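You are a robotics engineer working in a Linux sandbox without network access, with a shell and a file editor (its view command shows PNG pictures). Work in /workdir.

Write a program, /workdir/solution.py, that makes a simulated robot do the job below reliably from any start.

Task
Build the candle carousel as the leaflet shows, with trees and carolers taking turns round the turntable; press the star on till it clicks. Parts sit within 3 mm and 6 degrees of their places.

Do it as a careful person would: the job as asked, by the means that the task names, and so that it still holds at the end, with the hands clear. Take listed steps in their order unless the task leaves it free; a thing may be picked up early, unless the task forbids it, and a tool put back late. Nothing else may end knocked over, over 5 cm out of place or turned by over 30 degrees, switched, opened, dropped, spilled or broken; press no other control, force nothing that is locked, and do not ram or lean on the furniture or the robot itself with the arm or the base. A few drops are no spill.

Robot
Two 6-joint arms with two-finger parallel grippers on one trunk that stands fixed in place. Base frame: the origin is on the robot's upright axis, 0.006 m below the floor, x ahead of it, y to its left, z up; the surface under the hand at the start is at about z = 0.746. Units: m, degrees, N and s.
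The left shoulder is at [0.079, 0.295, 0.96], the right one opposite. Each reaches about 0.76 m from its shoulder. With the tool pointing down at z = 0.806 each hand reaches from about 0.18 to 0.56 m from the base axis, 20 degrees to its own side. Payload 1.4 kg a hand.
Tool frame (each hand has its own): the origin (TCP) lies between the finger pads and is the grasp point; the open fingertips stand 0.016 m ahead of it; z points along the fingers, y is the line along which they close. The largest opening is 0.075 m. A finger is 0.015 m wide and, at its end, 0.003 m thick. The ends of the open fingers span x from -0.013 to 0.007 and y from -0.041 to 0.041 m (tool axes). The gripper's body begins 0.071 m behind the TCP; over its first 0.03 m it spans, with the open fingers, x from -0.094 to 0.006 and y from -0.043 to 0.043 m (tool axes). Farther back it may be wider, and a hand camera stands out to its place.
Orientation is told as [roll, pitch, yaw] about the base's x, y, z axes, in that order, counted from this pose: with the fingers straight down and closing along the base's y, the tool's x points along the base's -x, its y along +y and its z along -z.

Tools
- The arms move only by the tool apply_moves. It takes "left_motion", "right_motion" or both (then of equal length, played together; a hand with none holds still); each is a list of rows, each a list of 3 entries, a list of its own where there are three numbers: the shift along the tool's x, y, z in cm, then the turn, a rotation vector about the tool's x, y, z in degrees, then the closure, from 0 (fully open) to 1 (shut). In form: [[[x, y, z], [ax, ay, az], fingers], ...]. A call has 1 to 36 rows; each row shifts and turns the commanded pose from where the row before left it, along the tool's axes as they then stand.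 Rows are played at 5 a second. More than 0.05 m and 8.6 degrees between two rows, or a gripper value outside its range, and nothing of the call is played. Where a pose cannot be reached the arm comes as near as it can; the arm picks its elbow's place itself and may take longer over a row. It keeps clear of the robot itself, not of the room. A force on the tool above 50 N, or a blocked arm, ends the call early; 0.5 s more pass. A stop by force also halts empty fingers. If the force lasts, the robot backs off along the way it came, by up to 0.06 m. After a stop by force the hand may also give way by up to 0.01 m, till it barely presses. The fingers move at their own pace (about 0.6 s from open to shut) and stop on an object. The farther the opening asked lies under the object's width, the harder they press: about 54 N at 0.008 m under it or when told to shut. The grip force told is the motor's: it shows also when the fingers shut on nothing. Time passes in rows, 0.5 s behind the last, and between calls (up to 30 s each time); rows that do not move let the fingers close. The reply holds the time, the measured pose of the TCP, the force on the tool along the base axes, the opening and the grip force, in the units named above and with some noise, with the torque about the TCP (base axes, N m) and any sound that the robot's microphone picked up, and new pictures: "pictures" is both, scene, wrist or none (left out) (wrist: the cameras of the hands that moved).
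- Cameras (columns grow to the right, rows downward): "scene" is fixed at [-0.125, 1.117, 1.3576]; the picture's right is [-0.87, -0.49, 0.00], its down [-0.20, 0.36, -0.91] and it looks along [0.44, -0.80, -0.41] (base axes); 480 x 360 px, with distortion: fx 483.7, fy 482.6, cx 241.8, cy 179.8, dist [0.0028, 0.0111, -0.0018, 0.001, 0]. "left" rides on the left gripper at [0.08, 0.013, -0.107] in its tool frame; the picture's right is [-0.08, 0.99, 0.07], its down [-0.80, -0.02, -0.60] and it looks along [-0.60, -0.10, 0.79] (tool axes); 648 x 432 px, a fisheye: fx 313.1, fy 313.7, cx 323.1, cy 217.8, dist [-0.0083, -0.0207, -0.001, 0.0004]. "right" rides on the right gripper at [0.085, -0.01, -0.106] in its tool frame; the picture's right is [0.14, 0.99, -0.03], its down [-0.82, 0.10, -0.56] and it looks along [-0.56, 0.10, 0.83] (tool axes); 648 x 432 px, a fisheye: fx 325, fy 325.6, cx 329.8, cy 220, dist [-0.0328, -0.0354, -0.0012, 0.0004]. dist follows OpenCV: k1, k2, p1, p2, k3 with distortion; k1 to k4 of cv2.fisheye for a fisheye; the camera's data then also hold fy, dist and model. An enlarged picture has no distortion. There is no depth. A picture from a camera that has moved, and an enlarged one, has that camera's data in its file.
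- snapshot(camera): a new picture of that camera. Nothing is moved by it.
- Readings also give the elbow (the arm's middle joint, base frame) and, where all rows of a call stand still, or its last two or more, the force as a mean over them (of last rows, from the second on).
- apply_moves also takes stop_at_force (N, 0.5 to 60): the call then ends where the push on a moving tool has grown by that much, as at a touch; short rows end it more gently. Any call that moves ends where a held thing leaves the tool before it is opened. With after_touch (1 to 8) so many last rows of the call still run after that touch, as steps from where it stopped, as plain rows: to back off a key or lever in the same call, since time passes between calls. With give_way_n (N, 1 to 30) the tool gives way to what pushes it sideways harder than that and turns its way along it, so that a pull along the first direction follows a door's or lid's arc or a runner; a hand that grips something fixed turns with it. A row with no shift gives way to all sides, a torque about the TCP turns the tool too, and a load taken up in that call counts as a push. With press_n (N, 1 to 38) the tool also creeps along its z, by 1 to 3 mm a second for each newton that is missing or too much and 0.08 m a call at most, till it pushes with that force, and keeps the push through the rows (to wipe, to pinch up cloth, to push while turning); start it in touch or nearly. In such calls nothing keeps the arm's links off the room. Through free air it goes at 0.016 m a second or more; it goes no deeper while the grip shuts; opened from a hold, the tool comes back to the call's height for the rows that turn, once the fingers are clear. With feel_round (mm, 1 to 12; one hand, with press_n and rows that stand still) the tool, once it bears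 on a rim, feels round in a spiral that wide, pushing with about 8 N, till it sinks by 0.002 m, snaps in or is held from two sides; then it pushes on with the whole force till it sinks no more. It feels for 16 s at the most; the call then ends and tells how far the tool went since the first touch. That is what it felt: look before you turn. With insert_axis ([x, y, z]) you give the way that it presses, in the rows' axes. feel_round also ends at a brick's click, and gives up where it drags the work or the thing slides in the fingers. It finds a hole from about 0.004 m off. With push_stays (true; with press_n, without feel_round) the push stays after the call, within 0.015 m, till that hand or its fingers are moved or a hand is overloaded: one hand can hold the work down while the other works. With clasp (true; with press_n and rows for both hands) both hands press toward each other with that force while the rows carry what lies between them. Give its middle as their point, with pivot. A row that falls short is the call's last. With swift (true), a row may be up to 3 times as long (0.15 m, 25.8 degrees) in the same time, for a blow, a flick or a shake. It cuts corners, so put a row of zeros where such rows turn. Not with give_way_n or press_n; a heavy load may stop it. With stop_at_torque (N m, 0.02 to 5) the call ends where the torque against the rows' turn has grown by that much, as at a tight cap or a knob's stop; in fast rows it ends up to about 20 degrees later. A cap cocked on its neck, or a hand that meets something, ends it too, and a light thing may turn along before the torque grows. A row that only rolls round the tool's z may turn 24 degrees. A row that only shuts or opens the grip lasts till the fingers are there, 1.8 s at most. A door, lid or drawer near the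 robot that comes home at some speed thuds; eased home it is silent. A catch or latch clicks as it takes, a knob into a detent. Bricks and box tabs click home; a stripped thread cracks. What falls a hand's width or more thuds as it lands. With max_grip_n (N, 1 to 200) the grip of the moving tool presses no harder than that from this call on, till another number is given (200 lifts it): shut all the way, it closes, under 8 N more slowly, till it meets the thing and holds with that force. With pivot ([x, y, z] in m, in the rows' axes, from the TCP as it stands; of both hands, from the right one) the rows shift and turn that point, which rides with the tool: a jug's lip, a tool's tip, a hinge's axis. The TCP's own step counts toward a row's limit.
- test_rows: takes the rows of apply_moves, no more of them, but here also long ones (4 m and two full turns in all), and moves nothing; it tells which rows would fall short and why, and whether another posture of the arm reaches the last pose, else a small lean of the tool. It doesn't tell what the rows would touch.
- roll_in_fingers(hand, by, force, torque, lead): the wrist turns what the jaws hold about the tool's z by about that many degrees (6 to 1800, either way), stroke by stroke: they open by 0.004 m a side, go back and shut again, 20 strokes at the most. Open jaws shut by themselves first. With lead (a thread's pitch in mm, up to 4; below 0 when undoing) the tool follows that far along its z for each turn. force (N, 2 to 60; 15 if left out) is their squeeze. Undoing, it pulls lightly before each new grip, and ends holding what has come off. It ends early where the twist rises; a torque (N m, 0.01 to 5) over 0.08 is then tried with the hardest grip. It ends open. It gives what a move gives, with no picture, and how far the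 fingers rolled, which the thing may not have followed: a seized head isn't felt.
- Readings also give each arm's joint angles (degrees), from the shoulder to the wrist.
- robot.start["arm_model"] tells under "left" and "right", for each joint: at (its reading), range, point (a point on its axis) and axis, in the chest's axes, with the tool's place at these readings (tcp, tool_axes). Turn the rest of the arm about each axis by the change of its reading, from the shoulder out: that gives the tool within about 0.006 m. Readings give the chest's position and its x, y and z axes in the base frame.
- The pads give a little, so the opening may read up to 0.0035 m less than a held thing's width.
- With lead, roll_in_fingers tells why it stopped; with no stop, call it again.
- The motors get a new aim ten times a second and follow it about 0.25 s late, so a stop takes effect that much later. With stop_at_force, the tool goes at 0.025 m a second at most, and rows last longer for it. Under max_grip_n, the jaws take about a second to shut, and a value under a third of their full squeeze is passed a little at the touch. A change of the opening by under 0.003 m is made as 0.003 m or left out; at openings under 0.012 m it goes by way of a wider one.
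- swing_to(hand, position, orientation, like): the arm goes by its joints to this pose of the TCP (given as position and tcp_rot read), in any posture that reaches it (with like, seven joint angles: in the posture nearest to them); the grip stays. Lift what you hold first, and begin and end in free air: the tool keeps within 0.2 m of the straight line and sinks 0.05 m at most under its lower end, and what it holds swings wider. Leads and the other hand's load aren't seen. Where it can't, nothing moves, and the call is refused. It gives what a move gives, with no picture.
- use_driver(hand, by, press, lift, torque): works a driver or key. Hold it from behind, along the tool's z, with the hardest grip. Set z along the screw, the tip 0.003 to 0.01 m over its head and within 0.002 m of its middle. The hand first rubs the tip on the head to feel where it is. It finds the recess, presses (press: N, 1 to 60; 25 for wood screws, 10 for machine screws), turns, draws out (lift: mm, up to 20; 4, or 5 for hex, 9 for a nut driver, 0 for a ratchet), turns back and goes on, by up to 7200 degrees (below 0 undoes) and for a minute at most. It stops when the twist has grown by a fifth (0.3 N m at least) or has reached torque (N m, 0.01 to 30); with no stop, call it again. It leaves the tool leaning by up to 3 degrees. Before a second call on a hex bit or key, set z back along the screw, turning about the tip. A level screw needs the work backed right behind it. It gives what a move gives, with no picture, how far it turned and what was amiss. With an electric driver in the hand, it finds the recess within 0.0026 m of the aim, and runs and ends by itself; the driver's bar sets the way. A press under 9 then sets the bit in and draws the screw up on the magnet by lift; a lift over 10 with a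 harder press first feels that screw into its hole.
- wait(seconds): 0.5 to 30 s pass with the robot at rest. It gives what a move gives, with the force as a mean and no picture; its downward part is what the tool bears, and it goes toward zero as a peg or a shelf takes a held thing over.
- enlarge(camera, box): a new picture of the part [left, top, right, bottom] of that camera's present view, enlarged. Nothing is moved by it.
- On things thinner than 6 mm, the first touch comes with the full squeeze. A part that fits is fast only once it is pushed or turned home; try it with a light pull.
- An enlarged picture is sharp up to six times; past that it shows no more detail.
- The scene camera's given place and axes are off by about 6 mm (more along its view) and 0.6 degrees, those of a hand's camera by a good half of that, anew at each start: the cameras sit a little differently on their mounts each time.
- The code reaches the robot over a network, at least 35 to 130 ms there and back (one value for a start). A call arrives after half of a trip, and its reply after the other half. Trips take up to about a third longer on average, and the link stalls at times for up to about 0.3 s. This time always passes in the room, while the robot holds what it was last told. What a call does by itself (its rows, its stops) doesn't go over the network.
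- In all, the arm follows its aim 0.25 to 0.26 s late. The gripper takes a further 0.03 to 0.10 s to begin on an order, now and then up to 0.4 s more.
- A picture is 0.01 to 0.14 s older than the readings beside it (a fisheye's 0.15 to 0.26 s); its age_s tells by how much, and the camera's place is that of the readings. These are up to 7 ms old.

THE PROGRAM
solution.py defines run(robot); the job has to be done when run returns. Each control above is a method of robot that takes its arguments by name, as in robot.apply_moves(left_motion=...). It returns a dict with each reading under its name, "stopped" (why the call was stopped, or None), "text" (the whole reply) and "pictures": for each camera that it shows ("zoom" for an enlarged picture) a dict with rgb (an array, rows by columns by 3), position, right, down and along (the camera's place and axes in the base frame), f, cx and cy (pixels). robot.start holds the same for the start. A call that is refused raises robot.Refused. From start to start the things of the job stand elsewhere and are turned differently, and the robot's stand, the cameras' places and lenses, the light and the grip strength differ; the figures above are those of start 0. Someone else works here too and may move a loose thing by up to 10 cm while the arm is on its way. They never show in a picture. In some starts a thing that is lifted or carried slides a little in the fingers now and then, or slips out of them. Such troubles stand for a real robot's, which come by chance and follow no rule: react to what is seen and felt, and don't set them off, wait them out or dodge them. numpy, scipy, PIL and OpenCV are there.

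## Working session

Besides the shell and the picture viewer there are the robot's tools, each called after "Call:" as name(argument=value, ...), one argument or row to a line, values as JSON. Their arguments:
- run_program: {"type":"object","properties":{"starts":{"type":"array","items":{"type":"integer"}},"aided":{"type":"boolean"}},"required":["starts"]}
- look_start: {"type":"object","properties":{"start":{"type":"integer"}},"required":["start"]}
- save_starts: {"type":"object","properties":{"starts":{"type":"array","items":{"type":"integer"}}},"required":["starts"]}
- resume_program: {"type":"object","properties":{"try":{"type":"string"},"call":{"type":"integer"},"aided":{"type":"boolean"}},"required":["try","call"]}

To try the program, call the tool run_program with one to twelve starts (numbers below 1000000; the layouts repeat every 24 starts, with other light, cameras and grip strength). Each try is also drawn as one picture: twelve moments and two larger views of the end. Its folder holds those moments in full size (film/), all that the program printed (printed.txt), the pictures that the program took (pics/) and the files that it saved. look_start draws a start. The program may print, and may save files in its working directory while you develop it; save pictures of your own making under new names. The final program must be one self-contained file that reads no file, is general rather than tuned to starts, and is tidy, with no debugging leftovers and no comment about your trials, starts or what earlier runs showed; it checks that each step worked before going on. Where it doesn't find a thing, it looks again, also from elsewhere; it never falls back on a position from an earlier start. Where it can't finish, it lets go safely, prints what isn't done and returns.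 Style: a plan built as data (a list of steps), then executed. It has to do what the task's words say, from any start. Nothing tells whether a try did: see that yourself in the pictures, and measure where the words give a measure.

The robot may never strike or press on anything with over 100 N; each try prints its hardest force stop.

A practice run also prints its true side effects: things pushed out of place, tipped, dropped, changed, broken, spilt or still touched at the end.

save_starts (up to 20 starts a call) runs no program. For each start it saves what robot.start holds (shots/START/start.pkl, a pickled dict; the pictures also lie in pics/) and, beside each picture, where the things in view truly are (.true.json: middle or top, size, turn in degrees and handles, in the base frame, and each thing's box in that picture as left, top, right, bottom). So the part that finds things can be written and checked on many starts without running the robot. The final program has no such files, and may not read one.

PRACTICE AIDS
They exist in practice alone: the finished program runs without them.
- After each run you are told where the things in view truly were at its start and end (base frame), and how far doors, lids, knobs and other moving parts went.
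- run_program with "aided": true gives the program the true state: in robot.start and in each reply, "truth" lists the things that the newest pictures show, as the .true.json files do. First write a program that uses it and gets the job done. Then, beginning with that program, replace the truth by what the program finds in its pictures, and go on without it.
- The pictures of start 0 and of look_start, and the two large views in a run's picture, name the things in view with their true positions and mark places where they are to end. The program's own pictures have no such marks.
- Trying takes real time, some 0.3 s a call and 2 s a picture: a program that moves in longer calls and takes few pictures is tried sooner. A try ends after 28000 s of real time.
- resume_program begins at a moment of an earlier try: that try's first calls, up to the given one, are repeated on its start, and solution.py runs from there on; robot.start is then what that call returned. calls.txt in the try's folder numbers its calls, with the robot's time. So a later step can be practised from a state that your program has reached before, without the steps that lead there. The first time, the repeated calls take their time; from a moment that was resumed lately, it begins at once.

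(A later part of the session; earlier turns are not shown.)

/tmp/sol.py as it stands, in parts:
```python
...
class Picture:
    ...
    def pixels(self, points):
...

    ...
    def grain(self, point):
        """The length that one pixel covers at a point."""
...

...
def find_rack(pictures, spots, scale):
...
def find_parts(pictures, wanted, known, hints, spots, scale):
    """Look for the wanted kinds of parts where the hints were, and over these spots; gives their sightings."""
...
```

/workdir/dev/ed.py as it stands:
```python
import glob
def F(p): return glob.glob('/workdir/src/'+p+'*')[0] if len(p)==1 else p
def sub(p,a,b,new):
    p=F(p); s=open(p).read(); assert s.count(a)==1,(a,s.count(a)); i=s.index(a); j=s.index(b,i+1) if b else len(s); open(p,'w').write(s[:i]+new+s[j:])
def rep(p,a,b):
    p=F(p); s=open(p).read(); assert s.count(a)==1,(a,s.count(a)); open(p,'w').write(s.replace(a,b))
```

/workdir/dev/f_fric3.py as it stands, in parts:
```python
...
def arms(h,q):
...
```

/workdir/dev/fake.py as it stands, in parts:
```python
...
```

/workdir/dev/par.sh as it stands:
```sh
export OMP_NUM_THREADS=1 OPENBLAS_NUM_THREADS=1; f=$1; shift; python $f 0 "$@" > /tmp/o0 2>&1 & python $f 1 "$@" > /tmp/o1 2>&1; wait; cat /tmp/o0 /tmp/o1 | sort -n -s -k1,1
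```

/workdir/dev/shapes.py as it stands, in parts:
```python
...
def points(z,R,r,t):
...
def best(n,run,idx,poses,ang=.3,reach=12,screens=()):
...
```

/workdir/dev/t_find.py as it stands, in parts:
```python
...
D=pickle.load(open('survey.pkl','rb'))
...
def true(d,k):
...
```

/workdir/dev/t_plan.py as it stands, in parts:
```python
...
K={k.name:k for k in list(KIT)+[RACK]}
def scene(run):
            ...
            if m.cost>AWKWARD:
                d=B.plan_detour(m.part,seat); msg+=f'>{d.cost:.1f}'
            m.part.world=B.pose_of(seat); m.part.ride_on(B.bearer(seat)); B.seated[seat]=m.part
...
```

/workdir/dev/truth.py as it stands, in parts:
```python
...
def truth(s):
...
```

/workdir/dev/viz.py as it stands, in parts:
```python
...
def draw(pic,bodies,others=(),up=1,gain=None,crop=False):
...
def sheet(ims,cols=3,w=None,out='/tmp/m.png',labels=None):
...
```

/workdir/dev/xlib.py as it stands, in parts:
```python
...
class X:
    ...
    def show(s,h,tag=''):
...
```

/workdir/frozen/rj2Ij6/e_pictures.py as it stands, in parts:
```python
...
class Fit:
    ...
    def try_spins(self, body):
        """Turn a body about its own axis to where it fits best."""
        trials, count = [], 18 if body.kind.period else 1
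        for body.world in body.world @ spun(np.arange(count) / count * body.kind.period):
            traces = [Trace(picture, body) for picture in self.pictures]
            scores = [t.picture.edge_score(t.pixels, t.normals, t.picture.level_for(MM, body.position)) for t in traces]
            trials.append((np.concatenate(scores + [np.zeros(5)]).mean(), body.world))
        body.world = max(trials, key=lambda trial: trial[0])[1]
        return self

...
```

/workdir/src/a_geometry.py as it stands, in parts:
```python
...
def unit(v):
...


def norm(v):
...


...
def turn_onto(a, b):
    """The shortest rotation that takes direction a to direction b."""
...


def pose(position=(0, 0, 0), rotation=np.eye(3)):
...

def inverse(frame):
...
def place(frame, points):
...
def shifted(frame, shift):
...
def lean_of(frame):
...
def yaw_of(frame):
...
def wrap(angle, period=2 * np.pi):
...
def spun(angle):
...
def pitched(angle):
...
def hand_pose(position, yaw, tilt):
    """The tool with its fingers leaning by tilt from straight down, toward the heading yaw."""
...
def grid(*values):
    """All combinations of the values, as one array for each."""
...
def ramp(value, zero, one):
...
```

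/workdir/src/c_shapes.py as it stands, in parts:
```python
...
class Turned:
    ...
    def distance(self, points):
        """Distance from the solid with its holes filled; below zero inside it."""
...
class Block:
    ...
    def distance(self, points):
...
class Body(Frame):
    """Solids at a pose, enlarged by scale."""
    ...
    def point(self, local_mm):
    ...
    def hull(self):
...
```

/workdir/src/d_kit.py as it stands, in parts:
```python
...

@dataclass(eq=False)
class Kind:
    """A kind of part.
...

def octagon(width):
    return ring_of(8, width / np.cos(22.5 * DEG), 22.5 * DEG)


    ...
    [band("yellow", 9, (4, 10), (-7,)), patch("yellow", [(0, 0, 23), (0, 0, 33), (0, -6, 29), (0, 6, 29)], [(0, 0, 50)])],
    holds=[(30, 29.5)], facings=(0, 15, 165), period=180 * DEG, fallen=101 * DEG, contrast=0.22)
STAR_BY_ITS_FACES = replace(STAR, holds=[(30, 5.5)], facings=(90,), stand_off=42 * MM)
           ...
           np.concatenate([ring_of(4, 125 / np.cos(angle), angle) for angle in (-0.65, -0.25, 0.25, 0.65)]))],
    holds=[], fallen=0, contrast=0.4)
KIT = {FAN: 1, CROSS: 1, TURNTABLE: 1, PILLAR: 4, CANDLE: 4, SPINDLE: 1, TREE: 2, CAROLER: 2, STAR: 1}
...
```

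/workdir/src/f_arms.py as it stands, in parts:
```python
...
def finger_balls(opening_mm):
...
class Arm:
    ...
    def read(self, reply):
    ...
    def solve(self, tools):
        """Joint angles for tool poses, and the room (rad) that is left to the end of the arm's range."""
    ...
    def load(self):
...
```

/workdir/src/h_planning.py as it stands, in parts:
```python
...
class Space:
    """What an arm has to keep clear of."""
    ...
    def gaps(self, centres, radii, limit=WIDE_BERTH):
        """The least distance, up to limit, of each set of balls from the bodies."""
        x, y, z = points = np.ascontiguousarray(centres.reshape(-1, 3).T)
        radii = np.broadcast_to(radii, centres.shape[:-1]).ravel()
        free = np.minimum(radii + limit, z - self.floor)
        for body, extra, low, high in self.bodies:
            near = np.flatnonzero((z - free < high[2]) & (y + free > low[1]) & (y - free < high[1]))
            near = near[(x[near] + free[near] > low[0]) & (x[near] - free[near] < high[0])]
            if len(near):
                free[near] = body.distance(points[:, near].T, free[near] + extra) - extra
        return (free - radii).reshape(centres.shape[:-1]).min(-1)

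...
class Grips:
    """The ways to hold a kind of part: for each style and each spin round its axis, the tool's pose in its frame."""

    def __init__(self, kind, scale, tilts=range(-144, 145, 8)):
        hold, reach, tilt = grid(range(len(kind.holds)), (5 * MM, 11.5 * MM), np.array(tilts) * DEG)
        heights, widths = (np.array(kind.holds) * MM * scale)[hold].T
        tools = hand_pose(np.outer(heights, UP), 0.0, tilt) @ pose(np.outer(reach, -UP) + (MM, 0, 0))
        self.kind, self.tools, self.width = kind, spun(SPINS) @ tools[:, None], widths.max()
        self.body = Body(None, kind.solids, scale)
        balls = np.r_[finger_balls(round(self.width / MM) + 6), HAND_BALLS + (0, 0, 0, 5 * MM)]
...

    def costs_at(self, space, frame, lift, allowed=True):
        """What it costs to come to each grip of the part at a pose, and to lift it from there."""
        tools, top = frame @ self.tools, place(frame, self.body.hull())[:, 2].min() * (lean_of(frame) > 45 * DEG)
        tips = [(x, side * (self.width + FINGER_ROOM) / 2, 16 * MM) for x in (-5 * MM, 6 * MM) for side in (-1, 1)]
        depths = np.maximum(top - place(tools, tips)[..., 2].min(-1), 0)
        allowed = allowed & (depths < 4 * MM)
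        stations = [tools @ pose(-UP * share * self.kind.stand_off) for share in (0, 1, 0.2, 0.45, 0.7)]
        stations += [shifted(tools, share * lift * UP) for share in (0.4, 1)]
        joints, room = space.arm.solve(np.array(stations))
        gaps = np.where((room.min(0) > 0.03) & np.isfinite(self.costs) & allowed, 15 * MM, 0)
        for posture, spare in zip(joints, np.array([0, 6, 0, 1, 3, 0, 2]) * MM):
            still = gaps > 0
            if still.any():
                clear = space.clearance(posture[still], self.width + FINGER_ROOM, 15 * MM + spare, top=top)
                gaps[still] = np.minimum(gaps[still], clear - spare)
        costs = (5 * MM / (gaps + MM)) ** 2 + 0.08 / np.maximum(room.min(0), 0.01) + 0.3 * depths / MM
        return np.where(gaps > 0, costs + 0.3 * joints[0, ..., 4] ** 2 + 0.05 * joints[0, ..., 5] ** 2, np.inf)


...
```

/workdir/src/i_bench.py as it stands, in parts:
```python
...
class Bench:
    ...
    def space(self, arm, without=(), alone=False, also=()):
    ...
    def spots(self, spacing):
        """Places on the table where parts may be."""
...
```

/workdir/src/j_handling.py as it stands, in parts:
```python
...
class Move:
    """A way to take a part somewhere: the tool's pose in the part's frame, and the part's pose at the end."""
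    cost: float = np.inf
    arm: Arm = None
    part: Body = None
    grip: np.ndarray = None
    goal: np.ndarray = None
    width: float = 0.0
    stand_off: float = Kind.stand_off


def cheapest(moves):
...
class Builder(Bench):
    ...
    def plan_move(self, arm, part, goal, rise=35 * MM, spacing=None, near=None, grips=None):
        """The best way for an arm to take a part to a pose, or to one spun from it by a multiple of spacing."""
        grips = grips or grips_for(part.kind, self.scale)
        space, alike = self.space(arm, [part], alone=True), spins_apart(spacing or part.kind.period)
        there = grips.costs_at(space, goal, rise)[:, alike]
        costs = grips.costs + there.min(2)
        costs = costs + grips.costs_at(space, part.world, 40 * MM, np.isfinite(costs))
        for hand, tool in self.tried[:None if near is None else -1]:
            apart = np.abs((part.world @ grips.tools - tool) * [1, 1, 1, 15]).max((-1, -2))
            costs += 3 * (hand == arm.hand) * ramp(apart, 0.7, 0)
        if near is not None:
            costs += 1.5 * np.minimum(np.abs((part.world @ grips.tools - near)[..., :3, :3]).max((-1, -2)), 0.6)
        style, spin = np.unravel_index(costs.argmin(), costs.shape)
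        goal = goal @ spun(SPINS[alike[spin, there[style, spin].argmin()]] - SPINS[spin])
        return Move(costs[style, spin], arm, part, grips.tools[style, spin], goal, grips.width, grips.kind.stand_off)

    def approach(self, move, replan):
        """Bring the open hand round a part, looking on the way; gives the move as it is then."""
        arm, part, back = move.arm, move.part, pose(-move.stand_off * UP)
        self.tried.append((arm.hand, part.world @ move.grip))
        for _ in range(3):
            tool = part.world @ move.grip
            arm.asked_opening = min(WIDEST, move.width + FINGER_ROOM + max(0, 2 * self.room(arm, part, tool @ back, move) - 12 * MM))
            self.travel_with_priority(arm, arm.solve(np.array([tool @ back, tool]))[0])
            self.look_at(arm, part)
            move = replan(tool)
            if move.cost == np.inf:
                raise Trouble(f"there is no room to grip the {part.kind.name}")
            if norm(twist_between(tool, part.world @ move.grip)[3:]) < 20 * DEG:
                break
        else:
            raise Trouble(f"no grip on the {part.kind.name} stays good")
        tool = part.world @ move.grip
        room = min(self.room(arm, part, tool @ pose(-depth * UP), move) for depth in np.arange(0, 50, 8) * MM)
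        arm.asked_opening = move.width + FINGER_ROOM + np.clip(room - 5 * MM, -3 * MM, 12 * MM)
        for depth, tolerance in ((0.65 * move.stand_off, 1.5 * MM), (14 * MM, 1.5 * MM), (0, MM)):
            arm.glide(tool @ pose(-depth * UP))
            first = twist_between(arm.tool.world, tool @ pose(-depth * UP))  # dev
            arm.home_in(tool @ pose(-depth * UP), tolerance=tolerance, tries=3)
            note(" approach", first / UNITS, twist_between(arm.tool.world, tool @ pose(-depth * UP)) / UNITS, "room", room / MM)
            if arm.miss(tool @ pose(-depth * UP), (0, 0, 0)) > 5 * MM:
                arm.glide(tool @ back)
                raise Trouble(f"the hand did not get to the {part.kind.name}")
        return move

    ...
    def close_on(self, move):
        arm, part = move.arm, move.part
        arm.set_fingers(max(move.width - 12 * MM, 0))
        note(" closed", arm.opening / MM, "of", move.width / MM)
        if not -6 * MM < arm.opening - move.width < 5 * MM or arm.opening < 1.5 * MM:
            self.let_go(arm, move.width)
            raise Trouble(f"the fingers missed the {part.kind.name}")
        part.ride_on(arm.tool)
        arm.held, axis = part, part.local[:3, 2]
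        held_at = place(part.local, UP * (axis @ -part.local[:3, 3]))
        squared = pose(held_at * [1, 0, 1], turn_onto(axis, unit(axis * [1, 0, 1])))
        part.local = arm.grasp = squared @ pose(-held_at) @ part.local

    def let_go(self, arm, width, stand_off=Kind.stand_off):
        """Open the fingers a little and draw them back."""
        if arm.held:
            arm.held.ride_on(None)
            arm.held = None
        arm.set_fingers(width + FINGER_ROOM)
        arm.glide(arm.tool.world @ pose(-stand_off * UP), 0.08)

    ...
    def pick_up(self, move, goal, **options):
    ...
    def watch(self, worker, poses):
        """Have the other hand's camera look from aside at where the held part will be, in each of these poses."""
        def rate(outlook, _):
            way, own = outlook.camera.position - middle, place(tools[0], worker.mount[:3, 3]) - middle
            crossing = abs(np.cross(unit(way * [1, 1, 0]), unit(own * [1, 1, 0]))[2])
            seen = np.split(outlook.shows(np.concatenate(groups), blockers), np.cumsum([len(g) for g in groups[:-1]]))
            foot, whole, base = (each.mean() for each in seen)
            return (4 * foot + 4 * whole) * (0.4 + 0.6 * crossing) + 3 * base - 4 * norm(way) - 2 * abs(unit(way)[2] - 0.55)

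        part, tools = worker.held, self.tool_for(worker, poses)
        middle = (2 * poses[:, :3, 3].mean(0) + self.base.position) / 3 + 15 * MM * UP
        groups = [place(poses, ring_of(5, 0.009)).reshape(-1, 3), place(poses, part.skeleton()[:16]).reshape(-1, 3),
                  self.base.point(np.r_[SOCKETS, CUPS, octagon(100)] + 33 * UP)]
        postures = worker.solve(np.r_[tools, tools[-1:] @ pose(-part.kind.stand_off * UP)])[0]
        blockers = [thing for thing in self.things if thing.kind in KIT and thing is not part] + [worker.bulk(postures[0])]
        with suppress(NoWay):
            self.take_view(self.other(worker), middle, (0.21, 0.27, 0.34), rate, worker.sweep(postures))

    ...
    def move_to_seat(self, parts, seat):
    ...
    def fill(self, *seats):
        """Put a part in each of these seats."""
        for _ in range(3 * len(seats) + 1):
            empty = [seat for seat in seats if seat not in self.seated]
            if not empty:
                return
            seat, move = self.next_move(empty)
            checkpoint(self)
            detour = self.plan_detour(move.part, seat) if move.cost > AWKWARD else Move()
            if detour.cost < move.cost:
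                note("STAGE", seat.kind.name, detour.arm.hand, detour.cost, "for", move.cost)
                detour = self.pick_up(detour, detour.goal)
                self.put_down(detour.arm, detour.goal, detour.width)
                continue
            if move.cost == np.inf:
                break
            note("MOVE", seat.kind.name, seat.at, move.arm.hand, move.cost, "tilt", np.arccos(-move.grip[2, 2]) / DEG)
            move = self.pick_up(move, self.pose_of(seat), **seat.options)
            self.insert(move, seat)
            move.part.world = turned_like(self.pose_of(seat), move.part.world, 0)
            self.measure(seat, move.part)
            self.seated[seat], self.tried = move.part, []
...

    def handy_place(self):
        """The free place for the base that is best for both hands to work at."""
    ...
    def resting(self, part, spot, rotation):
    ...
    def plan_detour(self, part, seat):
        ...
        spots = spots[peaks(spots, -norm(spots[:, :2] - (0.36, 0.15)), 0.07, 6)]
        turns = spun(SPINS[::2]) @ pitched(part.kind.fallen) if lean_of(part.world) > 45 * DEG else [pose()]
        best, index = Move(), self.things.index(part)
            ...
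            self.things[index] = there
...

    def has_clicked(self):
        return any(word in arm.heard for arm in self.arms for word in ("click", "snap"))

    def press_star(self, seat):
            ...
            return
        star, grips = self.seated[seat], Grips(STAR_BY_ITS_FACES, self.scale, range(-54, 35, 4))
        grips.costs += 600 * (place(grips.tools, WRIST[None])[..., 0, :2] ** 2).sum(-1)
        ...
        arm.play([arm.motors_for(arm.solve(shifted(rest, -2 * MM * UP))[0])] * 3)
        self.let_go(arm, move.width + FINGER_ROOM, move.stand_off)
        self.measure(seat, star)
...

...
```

```bash
cd /workdir/dev; cat t_find2.py; grep -n -i -A12 "MOVE star" ../runs/019_start1/notes.txt | cut -c1-170 | head -40; grep -h -A6 '^STAR = ' ../frozen/*/d_kit.py | grep holds | sort | uniq -c; python - <<'X'
from truth import *
for s in range(40):
    for t in truth(s):
        if 'star' in t['name']: print(s,{k:v for k,v in t.items() if k!='name'})
X
```

```text
from t_find import *
R={}
for run,d in list(D.items())[int(sys.argv[1])::2]:
    F=pose(d['base'][:3,3])@spun(wrap(yaw_of(d['base']),np.pi/2))
    x,y=grid(np.arange(-.29,.12,.003),np.arange(-.54,.54,.003)); spots=place(F,np.c_[x,y,x*0+.004]); spots=spots[norm(spots-d['base'][:3,3])>.11]; t0=time.time()
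    rack=find_rack(d['P'],spots-[0,0,.004],d['scale']); tr=time.time()-t0
    f=find_parts(d['P'],[k for k,n in KIT.items() for _ in range(n)],[Body(BASE,BASE.solids,d['scale'],d['base']),rack],spots,d['scale']); msg=''
    for s in f:
        T=true(d,s.body.kind); e=norm(T-s.body.middle).min()/MM if len(T) else 0; l=lean_of(s.body.world)/DEG
        if e>13 or s.merit<.75 or l>30 and s.body.kind is not STAR: msg+=f' {s.body.kind.name[:4]} m{s.merit:.2f} e{e:.0f} l{l:.0f};'
    print(run[9:],len(f),round(time.time()-t0),'s',round(tr),msg)
    R[run]=[(s.body.kind.name,s.body.world,[(d['P'].index(p),m) for p,m in s.mounts.items()],s.merit) for s in f]
    R[run].append(('rack',rack.world,[],1))
    for p in d['P']: p.cache={}
pickle.dump(R,open(f'/tmp/cand{sys.argv[1]}.pkl','wb'))
353:504 t744 MOVE star [0.0 0.0 34.0] left 5.87 tilt 80.00
354-506 t750   near ()
355-507 t750 look star tool [2.0 1.0 0.2 -0.2 -0.1 -0.1] part [-1.2 0.1 1.3 -3.4 7.2 -2.2] 0.76
356-508 t752  approach [-0.3 -0.2 0.2 0.0 -0.0 -0.0] [-0.3 -0.2 0.2 0.0 -0.0 -0.0] room -1.13
357-509 t754  approach [0.7 0.1 1.1 -0.0 -0.2 0.0] [0.7 0.1 1.1 -0.0 -0.2 0.0] room -1.13
358-513 t758  approach [0.0 -0.4 -2.9 -0.0 -0.2 0.0] [0.0 -0.6 -2.6 -0.0 -0.1 0.0] room -1.13
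359-514 t759  closed 22.40 of 17.02
360-516 t763 TROUBLE the fingers missed the star
361-530 t785   build 2 0.75 ([1.6 -0.1 -1.0 0.1 -0.2 0.1] [0.4 -0.9 -1.5 0.1 -0.2 0.2])
362-530 t785 INSPECT ((turntable 0.68 False) (tree 0.53 False) (caroler 0.61 False) (caroler 0.63 False) (tree 0.58 False) (pillar 0.73 False) (pillar 0.72 False) (pillar
363-547 t818 stock 8 () 0
364-547 t818 BASE [371.9 66.5 737.4] [0.0 0.0 0.0]
365:547 t818 MOVE star [0.0 0.0 34.0] left 5.29 tilt 80.00
366-549 t824   near ()
367-550 t824 look star tool [2.3 2.1 -0.2 -0.2 -0.1 -0.1] part [-0.2 0.8 -0.1 -1.7 9.7 -2.1] 0.76
368-551 t826  approach [0.8 0.5 0.8 0.1 -0.1 0.0] [0.8 0.5 0.8 0.1 -0.1 0.0] room -1.69
369-552 t827  approach [-0.3 -0.2 -0.5 0.1 -0.1 0.0] [-0.3 -0.2 -0.5 0.1 -0.1 0.0] room -1.69
370-556 t832  approach [0.9 0.1 -2.8 0.1 -0.3 0.1] [1.0 0.1 -2.7 0.1 -0.3 0.0] room -1.69
371-557 t833  closed 20.10 of 17.02
372-560 t837   build 1 0.81 ([0.0 0.0 0.0 0.0 0.0 0.0] [0.1 -0.3 -1.1 0.1 -0.3 0.1])
373-564 t848   build 2 0.77 ([3.4 -1.1 -1.7 -0.1 -0.8 -0.2] [0.0 0.2 -0.1 -0.0 -0.0 0.0])
374-564 t848   load (0.48) [2.0 -0.9 -4.5 0.2 1.1 -0.2]
375-565 t850  bring [-0.1 -0.1 1.1 -0.1 -0.3 -0.0] [-0.1 -0.1 1.1 -0.1 -0.3 -0.0] [1.1 -0.6 0.4]
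376-567 t850   build 2 0.77 ([0.4 -0.4 0.4 0.1 0.0 0.1] [-0.3 -0.2 -0.3 0.1 -0.1 -0.0])
377-567 t850   load (0.51) [0.3 -0.1 0.1 -0.2 -0.2 -0.0]
      1     holds=[(26, 26)], facing=0.0, period=180 * DEG, fallen=101 * DEG, contrast=0.22)
```

```bash
cd /workdir/dev; cat > e4.py <<'X'
from ed import *
rep('e','''        """Turn a body about its own axis to where it fits best."""
        trials, count = [], 18 if body.kind.period else 1
        for body.world in body.world @ spun(np.arange(count) / count * body.kind.period):
''','''        """Turn a resting body about its own axis to where it fits best."""
        trials, count = [], 18 if body.kind.period else 1
        poses = body.world @ spun(np.arange(count) / count * body.kind.period)
        lowest = place(poses, body.corners)[..., 2].min(1)
        for body.world in poses[lowest > lowest.max() - 2.5 * MM]:
''')
rep('d','facings=(0, 15, 165)','facings=(0, 15, 30, 150, 165)')
X
python e4.py; cat > t_find2.py <<'X'
from t_find import *
R={}
for run,d in list(D.items())[int(sys.argv[1])::2]:
    F=pose(d['base'][:3,3])@spun(wrap(yaw_of(d['base']),np.pi/2))
    x,y=grid(np.arange(-.3,.12,.003),np.arange(-.55,.55,.003)); spots=place(F,np.c_[x,y,x*0+.004]); spots=spots[norm(spots-d['base'][:3,3])>.11]; t0=time.time()
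    rack=find_rack(d['P'],spots-[0,0,.004],d['scale']); tr=time.time()-t0
    f=find_parts(d['P'],[k for k,n in KIT.items() for _ in range(n)],[Body(BASE,BASE.solids,d['scale'],d['base'])]+rack,[],spots,d['scale']); msg=''
    for s in f:
        T=true(d,s.body.kind); e=norm(T-s.body.middle).min()/MM if len(T) else 0; l=lean_of(s.body.world)/DEG
        if e>13 or s.merit<.75 or l>30 or s.body.kind is STAR: msg+=f' {s.body.kind.name[:4]} m{s.merit:.2f} e{e:.0f} l{l:.0f};'
    print(run[9:],len(f),round(time.time()-t0),'s',round(tr),msg)
    R[run]=[(s.body.kind.name,s.body.world,[(d['P'].index(p),m) for p,m in s.mounts.items()],s.merit) for s in f]
    R[run]+=[('rack',r.world,[],1) for r in rack]
    for p in d['P']: p.cache={}
pickle.dump(R,open(f'/tmp/cand{sys.argv[1]}.pkl','wb'))
X
time sh par.sh t_find2.py; python -c "
import pickle
R={**pickle.load(open('/tmp/cand0.pkl','rb')),**pickle.load(open('/tmp/cand1.pkl','rb'))}; pickle.dump(R,open('cand.pkl','wb'))"; sh par.sh t_star.py | sed 's/[()]//g'
```

```text
0 16 21 s 3  star m1.10 e0 l100; cand m0.61 e8 l0;
1 17 24 s 3  star m0.91 e0 l95; cand m0.75 e4 l0; cand m0.74 e4 l0; cand m0.59 e5 l0; cand m0.46 e4 l0; spin m0.61 e300 l1; caro m0.47 e4 l1;
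2 17 22 s 3  star m1.08 e0 l102;
3 15 22 s 3  pill m0.73 e6 l0; caro m0.58 e7 l0; star m0.90 e0 l99;
4 16 18 s 3  tree m0.94 e4 l96; star m0.80 e0 l102; tree m0.66 e8 l0;
5 16 12 s 3  star m0.97 e0 l0;
6 17 11 s 3  star m0.80 e0 l102;
8 13 37 s 3  pill m0.72 e11 l0; cand m0.61 e10 l0; spin m0.56 e10 l2; tree m0.46 e8 l0; caro m0.59 e5 l0; caro m0.53 e12 l1; star m0.50 e0 l94;
9 17 11 s 3  turn m0.84 e15 l19; star m0.82 e0 l99;
10 17 11 s 3  star m0.99 e0 l97;
11 17 14 s 3  star m1.14 e0 l99;
12 17 29 s 3  star m1.09 e0 l100; pill m0.71 e2 l1; pill m0.67 e3 l1; pill m0.59 e2 l0; pill m0.59 e3 l0; cand m0.69 e2 l0; cand m0.55 e3 l0; tree m0.69 e5 l0; caro m0.72 e4 l0;
13 16 13 s 3 
14 17 10 s 3  star m0.93 e0 l100;
15 17 10 s 3  turn m1.15 e19 l1; spin m0.77 e14 l1; caro m1.03 e16 l0; caro m0.97 e14 l1; star m1.03 e0 l99;
16 17 9 s 2  tree m0.89 e14 l0; star m0.94 e0 l1;
17 17 20 s 3  turn m0.77 e19 l20; tree m1.05 e14 l0; caro m0.91 e14 l1; caro m0.85 e15 l0; pill m0.72 e12 l1; pill m0.59 e10 l1; cand m0.46 e12 l0; tree m0.63 e9 l0; star m0.92 e0 l96;
18 17 32 s 2  star m0.91 e0 l100; turn m0.68 e13 l20; tree m0.67 e7 l1; caro m0.75 e13 l89; caro m0.58 e11 l0;
19 17 13 s 3  star m0.93 e0 l103; pill m0.71 e4 l0;
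20 17 31 s 3  tree m0.90 e7 l98; caro m1.01 e9 l85; star m0.96 e0 l99; cand m0.64 e5 l0; cand m0.57 e5 l0;
21 17 10 s 2  star m1.15 e0 l103;
22 17 12 s 3  star m0.97 e0 l0; caro m0.88 e7 l89;
23 17 38 s 2  pill m0.99 e15 l1; spin m0.76 e14 l2; caro m1.02 e23 l0; star m1.06 e0 l96; turn m0.53 e15 l20; pill m0.73 e13 l0; pill m0.64 e11 l0; cand m0.71 e12 l0; cand m0.70 e7 l0; cand m0.60 e15 l0; tree m0.74 e14 l0; tree m0.71 e9 l0;
0 pos [0.3  0.24] h 3 lean 100 head 12 xz -80 yz 0 base [ 0.39 -0.02] | l pick 72, 112 seat -64, 88 3.2 | r pick None seat -64, 88 inf
1 pos [0.35 0.41] h 6 lean 95 head 79 xz -85 yz -0 base [0.44 0.09] | l pick -120, 136 seat -64, 88 5.5 | r pick None seat -64, 96 inf
2 pos [0.3  0.22] h 4 lean 102 head -71 xz -76 yz 7 base [0.38 0.02] | l pick -120, 120 seat -72, 80 inf | r pick None seat -64, 88 inf
3 pos [0.23 0.31] h 11 lean 99 head 5 xz 76 yz -11 base [ 0.39 -0.03] | l pick None seat -72, 88 inf | r pick None seat -72, 88 inf
4 pos [0.48 0.24] h 5 lean 102 head -103 xz -78 yz 3 base [ 0.41 -0.07] | l pick -136, 136 seat -64, 88 inf | r pick None seat -64, 88 inf
5 pos [0.31 0.18] h 3 lean 0 head 178 xz -0 yz -0 base [0.39 0.02] | l pick -24, 48 seat -64, 88 1.6 | r pick -16, -16 seat -64, 88 inf
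6 pos [0.44 0.29] h 3 lean 102 head -71 xz -77 yz 4 base [0.43 0.08] | l pick None seat -64, 88 inf | r pick None seat -64, 96 inf
8 pos [0.22 0.32] h 12 lean 94 head 129 xz 70 yz 20 base [ 0.41 -0.01] | l pick -112, -96 seat -72, 88 inf | r pick None seat -72, 88 inf
9 pos [0.41 0.23] h 4 lean 99 head -49 xz -81 yz 2 base [ 0.41 -0.05] | l pick 80, 144 seat -72, 88 3.6 | r pick None seat -72, 88 inf
10 pos [0.33 0.41] h 1 lean 97 head 8 xz 72 yz 17 base [0.42 0.07] | l pick 72, 112 seat -72, 88 4.6 | r pick None seat -64, 88 inf
11 pos [0.43 0.29] h -0 lean 99 head -150 xz -81 yz -0 base [ 0.36 -0.06] | l pick -120, -56 seat -64, 88 inf | r pick None seat -64, 80 inf
12 pos [0.36 0.49] h 2 lean 100 head 15 xz 76 yz 10 base [0.43 0.13] | l pick 88, 112 seat -64, 88 12.3 | r pick None seat -64, 96 inf
13 none
14 pos [0.42 0.24] h 3 lean 100 head -3 xz -77 yz 8 base [ 0.38 -0.04] | l pick 96, 128 seat -64, 88 inf | r pick None seat -72, 88 inf
15 pos [0.42 0.14] h 5 lean 99 head 119 xz -77 yz 9 base [ 0.39 -0.03] | l pick -104, -56 seat -64, 88 4.3 | r pick None seat -64, 88 inf
16 pos [0.38 0.27] h 1 lean 1 head 175 xz -1 yz -0 base [ 0.4  -0.04] | l pick -32, 48 seat -64, 96 5.4 | r pick None seat -64, 96 inf
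17 pos [0.22 0.23] h 4 lean 96 head 176 xz -84 yz -1 base [0.37 0.  ] | l pick -128, -120 seat -72, 88 inf | r pick None seat -64, 88 inf
18 pos [0.45 0.21] h 4 lean 100 head 38 xz 76 yz 9 base [ 0.39 -0.04] | l pick 96, 136 seat -64, 96 inf | r pick 144, 144 seat -64, 88 inf
19 pos [0.34 0.29] h 6 lean 103 head 57 xz 75 yz 6 base [0.41 0.06] | l pick -128, 128 seat -64, 88 inf | r pick None seat -64, 96 inf
20 pos [0.21 0.41] h 4 lean 99 head -151 xz 73 yz 15 base [0.4  0.07] | l pick None seat -64, 96 inf | r pick None seat -64, 88 inf
21 pos [0.37 0.08] h 2 lean 103 head -152 xz -73 yz 11 base [ 0.33 -0.11] | l pick -128, 120 seat -56, 80 inf | r pick -96, -64 seat -72, 80 inf
22 pos [ 0.42 -0.3 ] h 5 lean 0 head -47 xz 0 yz 0 base [ 0.39 -0.03] | l pick 56, 56 seat -64, 88 8.2 | r pick -48, 56 seat -64, 88 1.9
23 pos [0.21 0.34] h 4 lean 96 head -163 xz 80 yz 7 base [0.4  0.03] | l pick None seat -64, 88 inf | r pick None seat -64, 88 inf
real	3m49.937s
user	6m57.570s
sys	0m9.867s
```

```bash
cd /workdir/dev; cat > v10.py <<'X'
from t_plan import *
ims=[];lab=[]
for run in D:
    if run[9:] not in sys.argv[1:]: continue
    d=D[run]; th=[Body(K[n],K[n].solids,d['scale'],W) for n,W,*_ in R[run]]
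    e=[r for r in R[run] if r[0]=='star'][0]; st=Body(STAR,STAR.solids,d['scale'],e[1])
    ps=sorted(e[2],key=lambda im:d['P'][im[0]].grain(st.middle))[:2]
    for i,m in ps:
        p=d['P'][i]; p.camera.local=m; c=p.pixels(st.middle).astype(int); h=int(.085/p.grain(st.middle))
        im=draw(p,[st],up=3); im=np.pad(im,((3*h,3*h),(3*h,3*h),(0,0))); ims.append(im[3*c[1]:3*(c[1]+2*h),3*c[0]:3*(c[0]+2*h)]); lab.append(run[9:])
sheet(ims,4,330,labels=lab)
X
python v10.py 3 6 8 17 20 23
```

```text
(no output)
```

View /tmp/m.png

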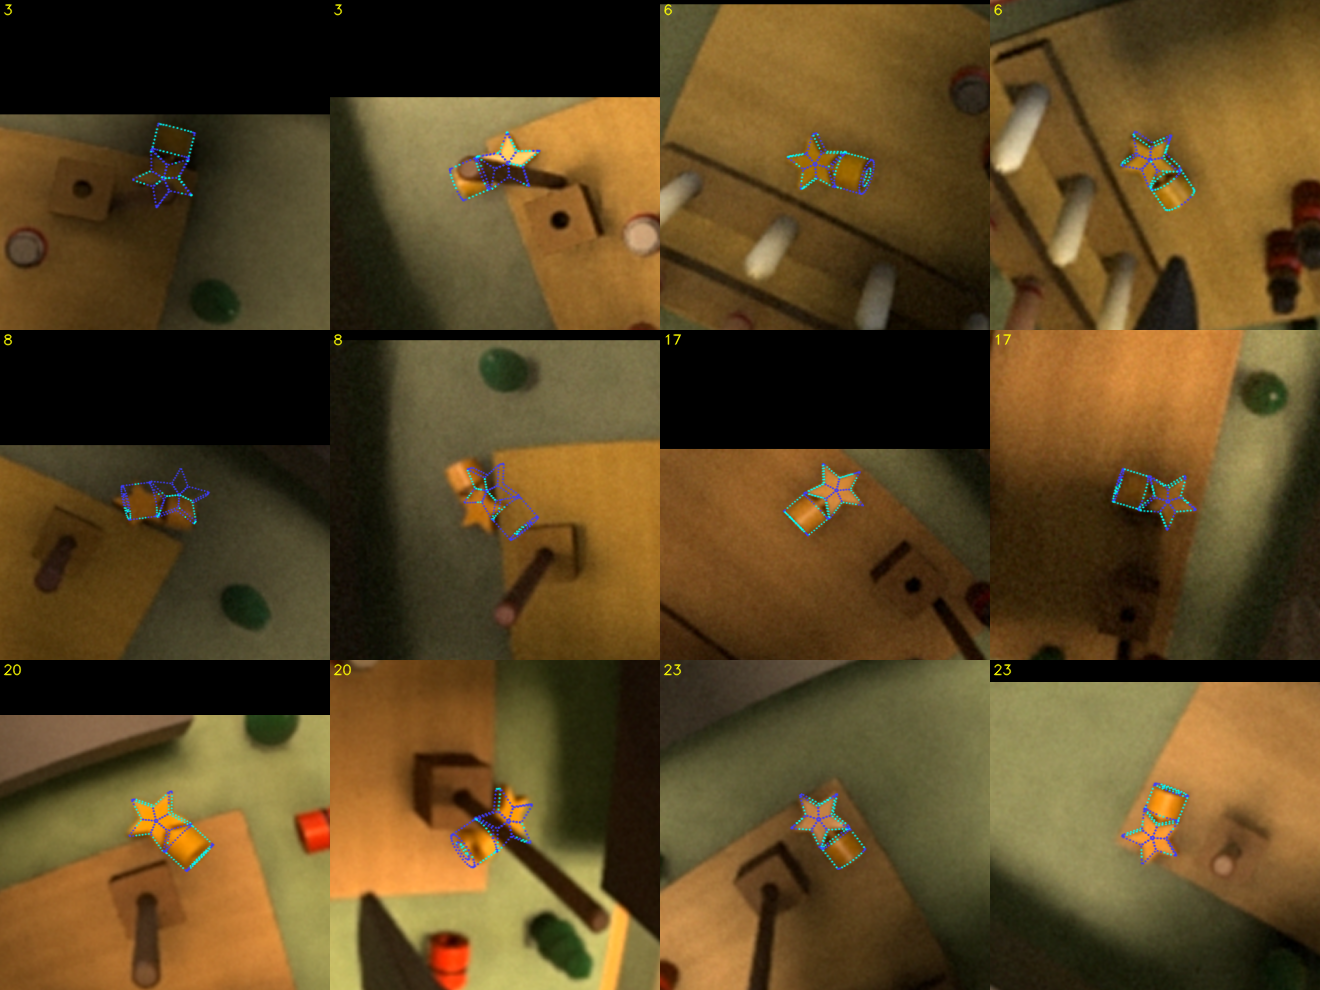

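```bash
cd /workdir/dev; cat > t_star2.py <<'X'
from t_plan import *
import copy
runs=[r for r in D if len(sys.argv)<3 or r[9:] in sys.argv[2:]]
for run in runs[int(sys.argv[1])::2]:
    B=scene(run); B.base.world=shifted(B.base.world,B.handy_place())
    st=[t for t in B.things if t.kind is STAR][0]
    B.things=[t for t in B.things if t.kind in (BASE,RACK,STAR)]
    W=st.world; g=grips_for(STAR,B.scale); a=B.arms[0]
    rack=[t for t in B.things if t.kind is RACK]
    print(run[9:],'in rack',rack[0].own(st.middle)/MM,'gap',rack[0].distance(st.hull()+.008*UP,np.ones(len(st.hull()))).min()/MM)
    tl=np.tile(np.arange(-144,145,8),2)
    j,room=a.solve(np.array([W@g.tools,W@g.tools@pose(-.075*UP),W@g.tools@pose(-.04*UP)]))
    print(run[9:],' kin',sorted(set(tl[((room[0]>.03)&np.isfinite(g.costs)&((W@g.tools)[...,2,2]<-.5)).any(1)].tolist())),'with standoff',sorted(set(tl[((room.min(0)>.03)&np.isfinite(g.costs)&((W@g.tools)[...,2,2]<-.5)).any(1)].tolist())))
    c=g.costs+g.costs_at(B.space(a,[st]+rack,alone=True),W,.04); print(run[9:],' no rack',{int(t):round(float(v),1) for t,v in zip(tl,c.min(1)) if v<99})
    h=copy.copy(g); h.width=.044*B.scale
    lean,yaw=np.meshgrid(np.arange(-48,49,8)*DEG,SPINS,indexing='ij')
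    head=np.arctan2(W[1,2],W[0,2])
    h.tools=inverse(W)@hand_pose(st.point((0,0,22)),yaw+head,lean)@pose((0,0,-.0115)); h.costs=np.zeros(lean.shape)
    c=h.costs_at(B.space(a,[st],alone=True),W,.04); print(run[9:],' any',{int(round(y/DEG)):(round(float(v),1),int(l*8-48)) for y,v,l in zip(SPINS,c.min(0),c.argmin(0)) if v<99})
X
sh par.sh t_star2.py 3 6 8 17 20 23
```

```text
Traceback (most recent call last):
  File "/workdir/dev/t_star2.py", line 18, in <module>
    h.tools=inverse(W)@hand_pose(st.point((0,0,22)),yaw+head,lean)@pose((0,0,-.0115)); h.costs=np.zeros(lean.shape)
                       ~~~~~~~~~^^^^^^^^^^^^^^^^^^^^^^^^^^^^^^^^^^
  File "/workdir/src/a_geometry.py", line 106, in hand_pose
    return pose(position) @ spun(yaw) @ pitched(-tilt) @ pose(rotation=FINGERS_DOWN)
                            ~~~~^^^^^
  File "/workdir/src/a_geometry.py", line 97, in spun
    return pose(rotation=turn(np.multiply.outer(angle, UP)))
                         ~~~~^^^^^^^^^^^^^^^^^^^^^^^^^^^^^^
  File "/workdir/src/a_geometry.py", line 38, in turn
    return cv2.Rodrigues(rotvec)[0] if rotvec.ndim == 1 else Rotation.from_rotvec(rotvec).as_matrix()
                                                             ~~~~~~~~~~~~~~~~~~~~^^^^^^^^
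  File "scipy/spatial/transform/_rotation.pyx", line 1280, in scipy.spatial.transform._rotation.Rotation.from_rotvec
ValueError: Expected `rot_vec` to have shape (3,) or (N, 3), got (13, 24, 3)
Traceback (most recent call last):
  File "/workdir/dev/t_star2.py", line 18, in <module>
    h.tools=inverse(W)@hand_pose(st.point((0,0,22)),yaw+head,lean)@pose((0,0,-.0115)); h.costs=np.zeros(lean.shape)
                       ~~~~~~~~~^^^^^^^^^^^^^^^^^^^^^^^^^^^^^^^^^^
  File "/workdir/src/a_geometry.py", line 106, in hand_pose
    return pose(position) @ spun(yaw) @ pitched(-tilt) @ pose(rotation=FINGERS_DOWN)
                            ~~~~^^^^^
  File "/workdir/src/a_geometry.py", line 97, in spun
    return pose(rotation=turn(np.multiply.outer(angle, UP)))
                         ~~~~^^^^^^^^^^^^^^^^^^^^^^^^^^^^^^
  File "/workdir/src/a_geometry.py", line 38, in turn
    return cv2.Rodrigues(rotvec)[0] if rotvec.ndim == 1 else Rotation.from_rotvec(rotvec).as_matrix()
                                                             ~~~~~~~~~~~~~~~~~~~~^^^^^^^^
  File "scipy/spatial/transform/_rotation.pyx", line 1280, in scipy.spatial.transform._rotation.Rotation.from_rotvec
ValueError: Expected `rot_vec` to have shape (3,) or (N, 3), got (13, 24, 3)
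3 in rack [-107.56   95.24   18.18] gap 7.8229088911078275
3  kin [40, 48, 56, 64, 72, 80, 88, 96, 104, 112, 120, 128, 136] with standoff [56, 64, 72, 80, 88, 96, 104, 112, 120, 128, 136]
3  no rack {56: 8.2, 64: 2.4, 72: 2.4, 80: 2.4, 88: 2.5}
6 in rack [ -6.54 -24.65  10.29] gap 5.080938193929919
6  kin [-144, -136, -128, -120, -112, -104, -96, -88, -80, 48, 56, 64, 72, 80, 88, 96, 104, 112, 120, 128, 136, 144] with standoff [-144, -136, -128, -120, -112, -104, -96, -88, 56, 64, 72, 80, 88, 96, 104, 112, 120, 128, 136, 144]
6  no rack {-136: 3.3, -128: 2.8, -120: 2.7, -112: 2.6, -104: 2.5, -96: 2.9, -88: 3.8, 80: 3.0, 88: 2.4, 96: 2.3, 104: 2.2, 112: 2.5, 120: 2.8, 128: 3.0, 136: 3.3, 144: 3.5}
```

```bash
cd /workdir/dev; sed -i 's/hand_pose(st.point((0,0,22)),yaw+head,lean)@/hand_pose(st.point((0,0,22)),yaw.ravel()+head,lean.ravel()).reshape(*lean.shape,4,4)@/' t_star2.py; sh par.sh t_star2.py 3 6 8 17 20 23
```

```text
3 in rack [-107.56   95.24   18.18] gap 7.8229088911078275
3  kin [40, 48, 56, 64, 72, 80, 88, 96, 104, 112, 120, 128, 136] with standoff [56, 64, 72, 80, 88, 96, 104, 112, 120, 128, 136]
3  no rack {56: 8.2, 64: 2.4, 72: 2.4, 80: 2.4, 88: 2.5}
3  any {60: (3.4, -40), 75: (0.5, -32), 90: (0.7, 8), 255: (16.7, 16), 270: (1.1, 24), 285: (0.8, 8), 300: (0.6, -8), 315: (1.0, -8)}
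6 in rack [ -6.54 -24.65  10.29] gap 5.080938193929919
6  kin [-144, -136, -128, -120, -112, -104, -96, -88, -80, 48, 56, 64, 72, 80, 88, 96, 104, 112, 120, 128, 136, 144] with standoff [-144, -136, -128, -120, -112, -104, -96, -88, 56, 64, 72, 80, 88, 96, 104, 112, 120, 128, 136, 144]
6  no rack {-136: 3.3, -128: 2.8, -120: 2.7, -112: 2.6, -104: 2.5, -96: 2.9, -88: 3.8, 80: 3.0, 88: 2.4, 96: 2.3, 104: 2.2, 112: 2.5, 120: 2.8, 128: 3.0, 136: 3.3, 144: 3.5}
6  any {45: (3.7, 40), 60: (0.8, 32), 75: (0.7, 16), 90: (0.8, 32), 105: (4.9, 40)}
8 in rack [-131.42   90.16   21.88] gap 12.652798325236198
8  kin [-144, -136, -128, -120, -112, -104, -96, -88, -80, -72, -64, -56, -48, -40, 40, 48, 56, 64, 72, 80, 88, 96, 104] with standoff [-144, -136, -128, -120, -112, -104, -96, -88, -80, -72, -64, -56, 40, 48, 56, 64, 72, 80, 88, 96, 104]
8  no rack {-136: 2.8, -128: 2.5, -120: 2.5, -112: 2.5, -104: 2.6, -96: 4.0}
8  any {165: (2.6, -8), 180: (0.5, -8), 195: (0.3, -8), 210: (0.4, -8), 225: (2.4, -8), 240: (3.2, -8), 270: (4.7, -24), 285: (1.7, -24), 300: (1.4, -32), 315: (1.9, -40)}
17 in rack [-86.83  -2.32  12.31] gap 6.266322991647045
17  kin [-144, -136, -128, -120, -112, -104, -96, -88, -80, -72, -64, -56, -48, 40, 48, 56, 64, 72, 80, 88] with standoff [-144, -136, -128, -120, -112, -104, -96, -88, -80, -72, -64, -56, -48, 40, 48, 56, 64, 72, 80, 88]
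17  no rack {-136: 2.5, -128: 2.1, -120: 2.4}
17  any {90: (2.0, 32), 105: (0.6, -16), 120: (0.6, -16), 135: (0.6, -16), 150: (0.6, -24), 165: (0.7, -24), 180: (0.7, -24), 195: (6.1, -32), 255: (6.4, -8), 270: (1.0, -24)}
20 in rack [-112.73   78.9    10.94] gap 3.3558684577442626
20  kin [-144, -136, -128, -120, -112, -104, -96, -88, -80, -72, -64] with standoff [-144, -136, -128, -120, -112, -104, -96, -88, -80, -72, -64]
20  no rack {-136: 2.9, -128: 2.6, -120: 2.6, -112: 6.4}
20  any {105: (12.0, -8), 120: (1.3, -16)}
23 in rack [-91.95  97.27   8.6 ] gap 2.8244975943513837
23  kin [-144, -136, -128, -120, -112, -104, -96, -88, -80, -72, -64, -56, -48, 40, 48, 56, 64, 72, 80] with standoff [-144, -136, -128, -120, -112, -104, -96, -88, -80, -72, -64, -56, -48, 40, 48, 56, 64, 72, 80]
23  no rack {}
23  any {90: (1.8, -16), 105: (2.0, -24), 240: (2.0, -24)}
```

```bash
cd /workdir/dev; cat > e5.py <<'X'
from ed import *
import re
sub('d','''@dataclass(eq=False)
class Kind:''','def octagon','''@dataclass(frozen=True)
class Hold:
    """A way to grip a part: at some heights on its axis, where it has a width.

    facings: the hand's spins (degrees) that fit, the best one first, where not all do; stand_off: from how far (m)
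    the hand comes straight at it; endwise: whether the fingers close along the axis.
    """
    heights: tuple
    width: float
    facings: tuple = ()
    stand_off: float = 75 * MM
    endwise: bool = False


@dataclass(eq=False)
class Kind:
    """A kind of part.

    holds: the first one is for putting it in its seat; period: the turn after which it looks the same, if it is not
    round; fallen: its lean when it has fallen over; contrast: how strongly its edges show.
    """
    name: str
    solids: list
    marks: list
    holds: list
    period: float = 0.0
    fallen: float = 90 * DEG
    contrast: float = 0.48


''')
p=F('d'); s=open(p).read()
s=re.sub(r'holds=\[\((\d+), ([\d.]+)\), \((\d+), [\d.]+\)\]',r'[Hold((\1, \3), \2)]',s); open(p,'w').write(s)
rep('d','[Hold((18, 22), 23.8)]','[Hold((18, 22), 23.8), Hold((27.5,), 55, (90,), endwise=True)]')
rep('d','[Hold((15, 19), 21.1)]','[Hold((15, 19), 21.1), Hold((25,), 50, (90, 75, 105), endwise=True)]')
sub('d','    holds=[(30, 29.5)]','RACK = ','''    [Hold((30,), 29.5, (0, 15, 30, 150, 165)), Hold((21.6,), 42.5, (90, 75, 60, 105, 120), endwise=True)],
    period=180 * DEG, fallen=101 * DEG, contrast=0.22)
PINCH = Hold((30,), 5.5, (90,), 42 * MM)
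''')
rep('d','holds=[], fallen=0','[], fallen=0')
sub('h','    """The ways to hold a kind of part:','    def costs_at','''    """The grips of a hold: for each style and each spin of the hand, the tool's pose in the part's frame."""

    def __init__(self, kind, hold, scale, tilts=range(-176, 181, 8)):
        height, reach, tilt = grid(np.array(hold.heights) * MM * scale, (5 * MM, 11.5 * MM), np.array(tilts) * DEG)
        hands = hand_pose((0, 0, 0), 0.0, tilt) @ pose(np.outer(reach, -UP) + (MM, 0, 0))
        self.hold, self.width, self.body = hold, hold.width * MM * scale, Body(None, kind.solids, scale)
        self.tools = pose(np.outer(height, UP))[:, None] @ pitched(90 * DEG * hold.endwise) @ spun(SPINS) @ hands[:, None]
        balls = np.r_[finger_balls(round(self.width / MM) + 6), HAND_BALLS + (0, 0, 0, 5 * MM)]
        own_gaps = Space(None, -1, [self.body]).gaps(place(self.tools, balls[:, :3]), balls[:, 3])
        misfits = np.where(own_gaps > MM, 0, np.inf)
        if hold.facings:
            askew = np.abs(wrap(SPINS - hold.facings[0] * DEG, np.pi))
            misfits = np.where(np.isin(np.rint(SPINS / DEG) % 180, hold.facings), 2 * askew, np.inf)
        self.costs = (0.2 * (height != height[0]) + 60 * reach + np.minimum(0.4 * tilt ** 2, 1))[:, None] + misfits

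''')
rep('h','self.kind.stand_off','self.hold.stand_off')
rep('h','''                free[near] = body.distance(points[:, near].T, free[near] + extra) - extra
''','''                distances = body.distance(points[:, near].T, free[near] + extra)
                free[near] = np.minimum(free[near], distances - extra * ramp(distances - radii[near], -2 * MM, 8 * MM))
''')
rep('j','''    width: float = 0.0
    stand_off: float = Kind.stand_off
''','''    width: float = 0.0
    hold: Hold = None
''')
rep('j','grips = grips or grips_for(part.kind, self.scale)','grips = grips or grips_for(part.kind, part.kind.holds[0], self.scale)')
rep('j','grips.width, grips.kind.stand_off)','grips.width, grips.hold)')
rep('j','pose(-move.stand_off * UP)','pose(-move.hold.stand_off * UP)')
rep('j','0.65 * move.stand_off','0.65 * move.hold.stand_off')
rep('j','stand_off=Kind.stand_off','stand_off=Hold.stand_off')
rep('j','part.kind.stand_off','Hold.stand_off')
rep('j','FINGER_ROOM, move.stand_off)','FINGER_ROOM, PINCH.stand_off)')
rep('j','Grips(STAR_BY_ITS_FACES, self.scale,','Grips(STAR, PINCH, self.scale,')
sub('j','        arm.held, axis = part, part.local[:3, 2]','    def let_go','''        core = part.local @ pose(move.hold.heights[0] * MM * self.scale * UP) @ pitched(90 * DEG * move.hold.endwise)
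        arm.held, axis = part, core[:3, 2]
        held_at = place(core, UP * (axis @ -core[:3, 3]))
        squared = pose(held_at * [1, 0, 1], turn_onto(axis, unit(axis * [1, 0, 1])))
        part.local = arm.grasp = squared @ pose(-held_at) @ part.local

''')
rep('j','''                detour = self.pick_up(detour, detour.goal)
''','''                grips = grips_for(seat.kind, detour.hold, self.scale)
                detour = self.pick_up(detour, detour.goal, spacing=360 * DEG, grips=grips)
''')
sub('j','        turns = spun(SPINS[::2]) @ pitched','    def has_clicked','''        index, seconds = self.things.index(part), []
        for spot, frame in itertools.product(spots, spun(SPINS[::2]) @ part.world):
            there = Body(part.kind, part.solids, self.scale, self.resting(part, spot, frame[:3, :3]))
            self.things[index] = there
            seconds.append(self.move_to_seat([there], seat))
        self.things[index], best = part, Move()
        for second in sorted(seconds, key=lambda move: move.cost)[:12]:
            for arm, hold in itertools.product(self.arms, part.kind.holds):
                if second.cost + 2 < best.cost:
                    grips = grips_for(part.kind, hold, self.scale)
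                    first = self.plan_move(arm, part, second.part.world, spacing=360 * DEG, grips=grips)
                    best = cheapest([best, replace(first, cost=first.cost + hold.endwise + second.cost)])
        return best

''')
X
python e5.py; sed -i "s/msg+=f'>{d.cost:.1f}'/msg+=f'>{d.cost:.1f}'+'E'*bool(d.hold and d.hold.endwise)/" t_plan.py; time sh par.sh t_plan.py
```

```text
0 carL8/2.9 carL8/2.6 ? staL72/3.2_ 6 s
1 staL88/5.5_ 6 s
2 carL8/5.3 staL176/inf_>8.8 12 s
3 ? ? staL176/inf_>6.4E 10 s
4 treL176/inf_>4.7 ? canR40/2.9 staL176/inf_>6.4 21 s
5 ? 6 s
6 carL0/2.9 staL176/inf_>10.8E 10 s
8 carL16/4.2 ? ? staL176/inf_>5.9 9 s
9 canL24/2.8 staL88/3.6_ 6 s
10 staL80/4.6_ 6 s
11 carL8/4.2 staL176/inf_>8.4 12 s
12 canL24/2.6 staL88/12.3_>7.4E 11 s
13 ? 6 s
14 staL176/inf_>8.8 12 s
15 carL40/3.2 staL56/4.3_ 6 s
16 carL32/2.7 carL48/2.7 staL32/5.4 6 s
17 treR8/3.9 carL40/3.0 carL176/inf>22.9 staL176/inf_>5.7 27 s
18 carL176/inf_>4.7 staL176/inf_>7.2E 24 s
19 staL176/inf_>7.8 11 s
20 carL56/2.7_ treL176/inf_>5.5 staL176/inf_>inf 21 s
21 staL176/inf_>7.2 11 s
22 carL176/inf_>7.5E canL24/2.8 19 s
23 treR48/3.4 staL176/inf_>23.1E 12 s
real	2m21.589s
user	4m22.336s
sys	0m7.135s
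```

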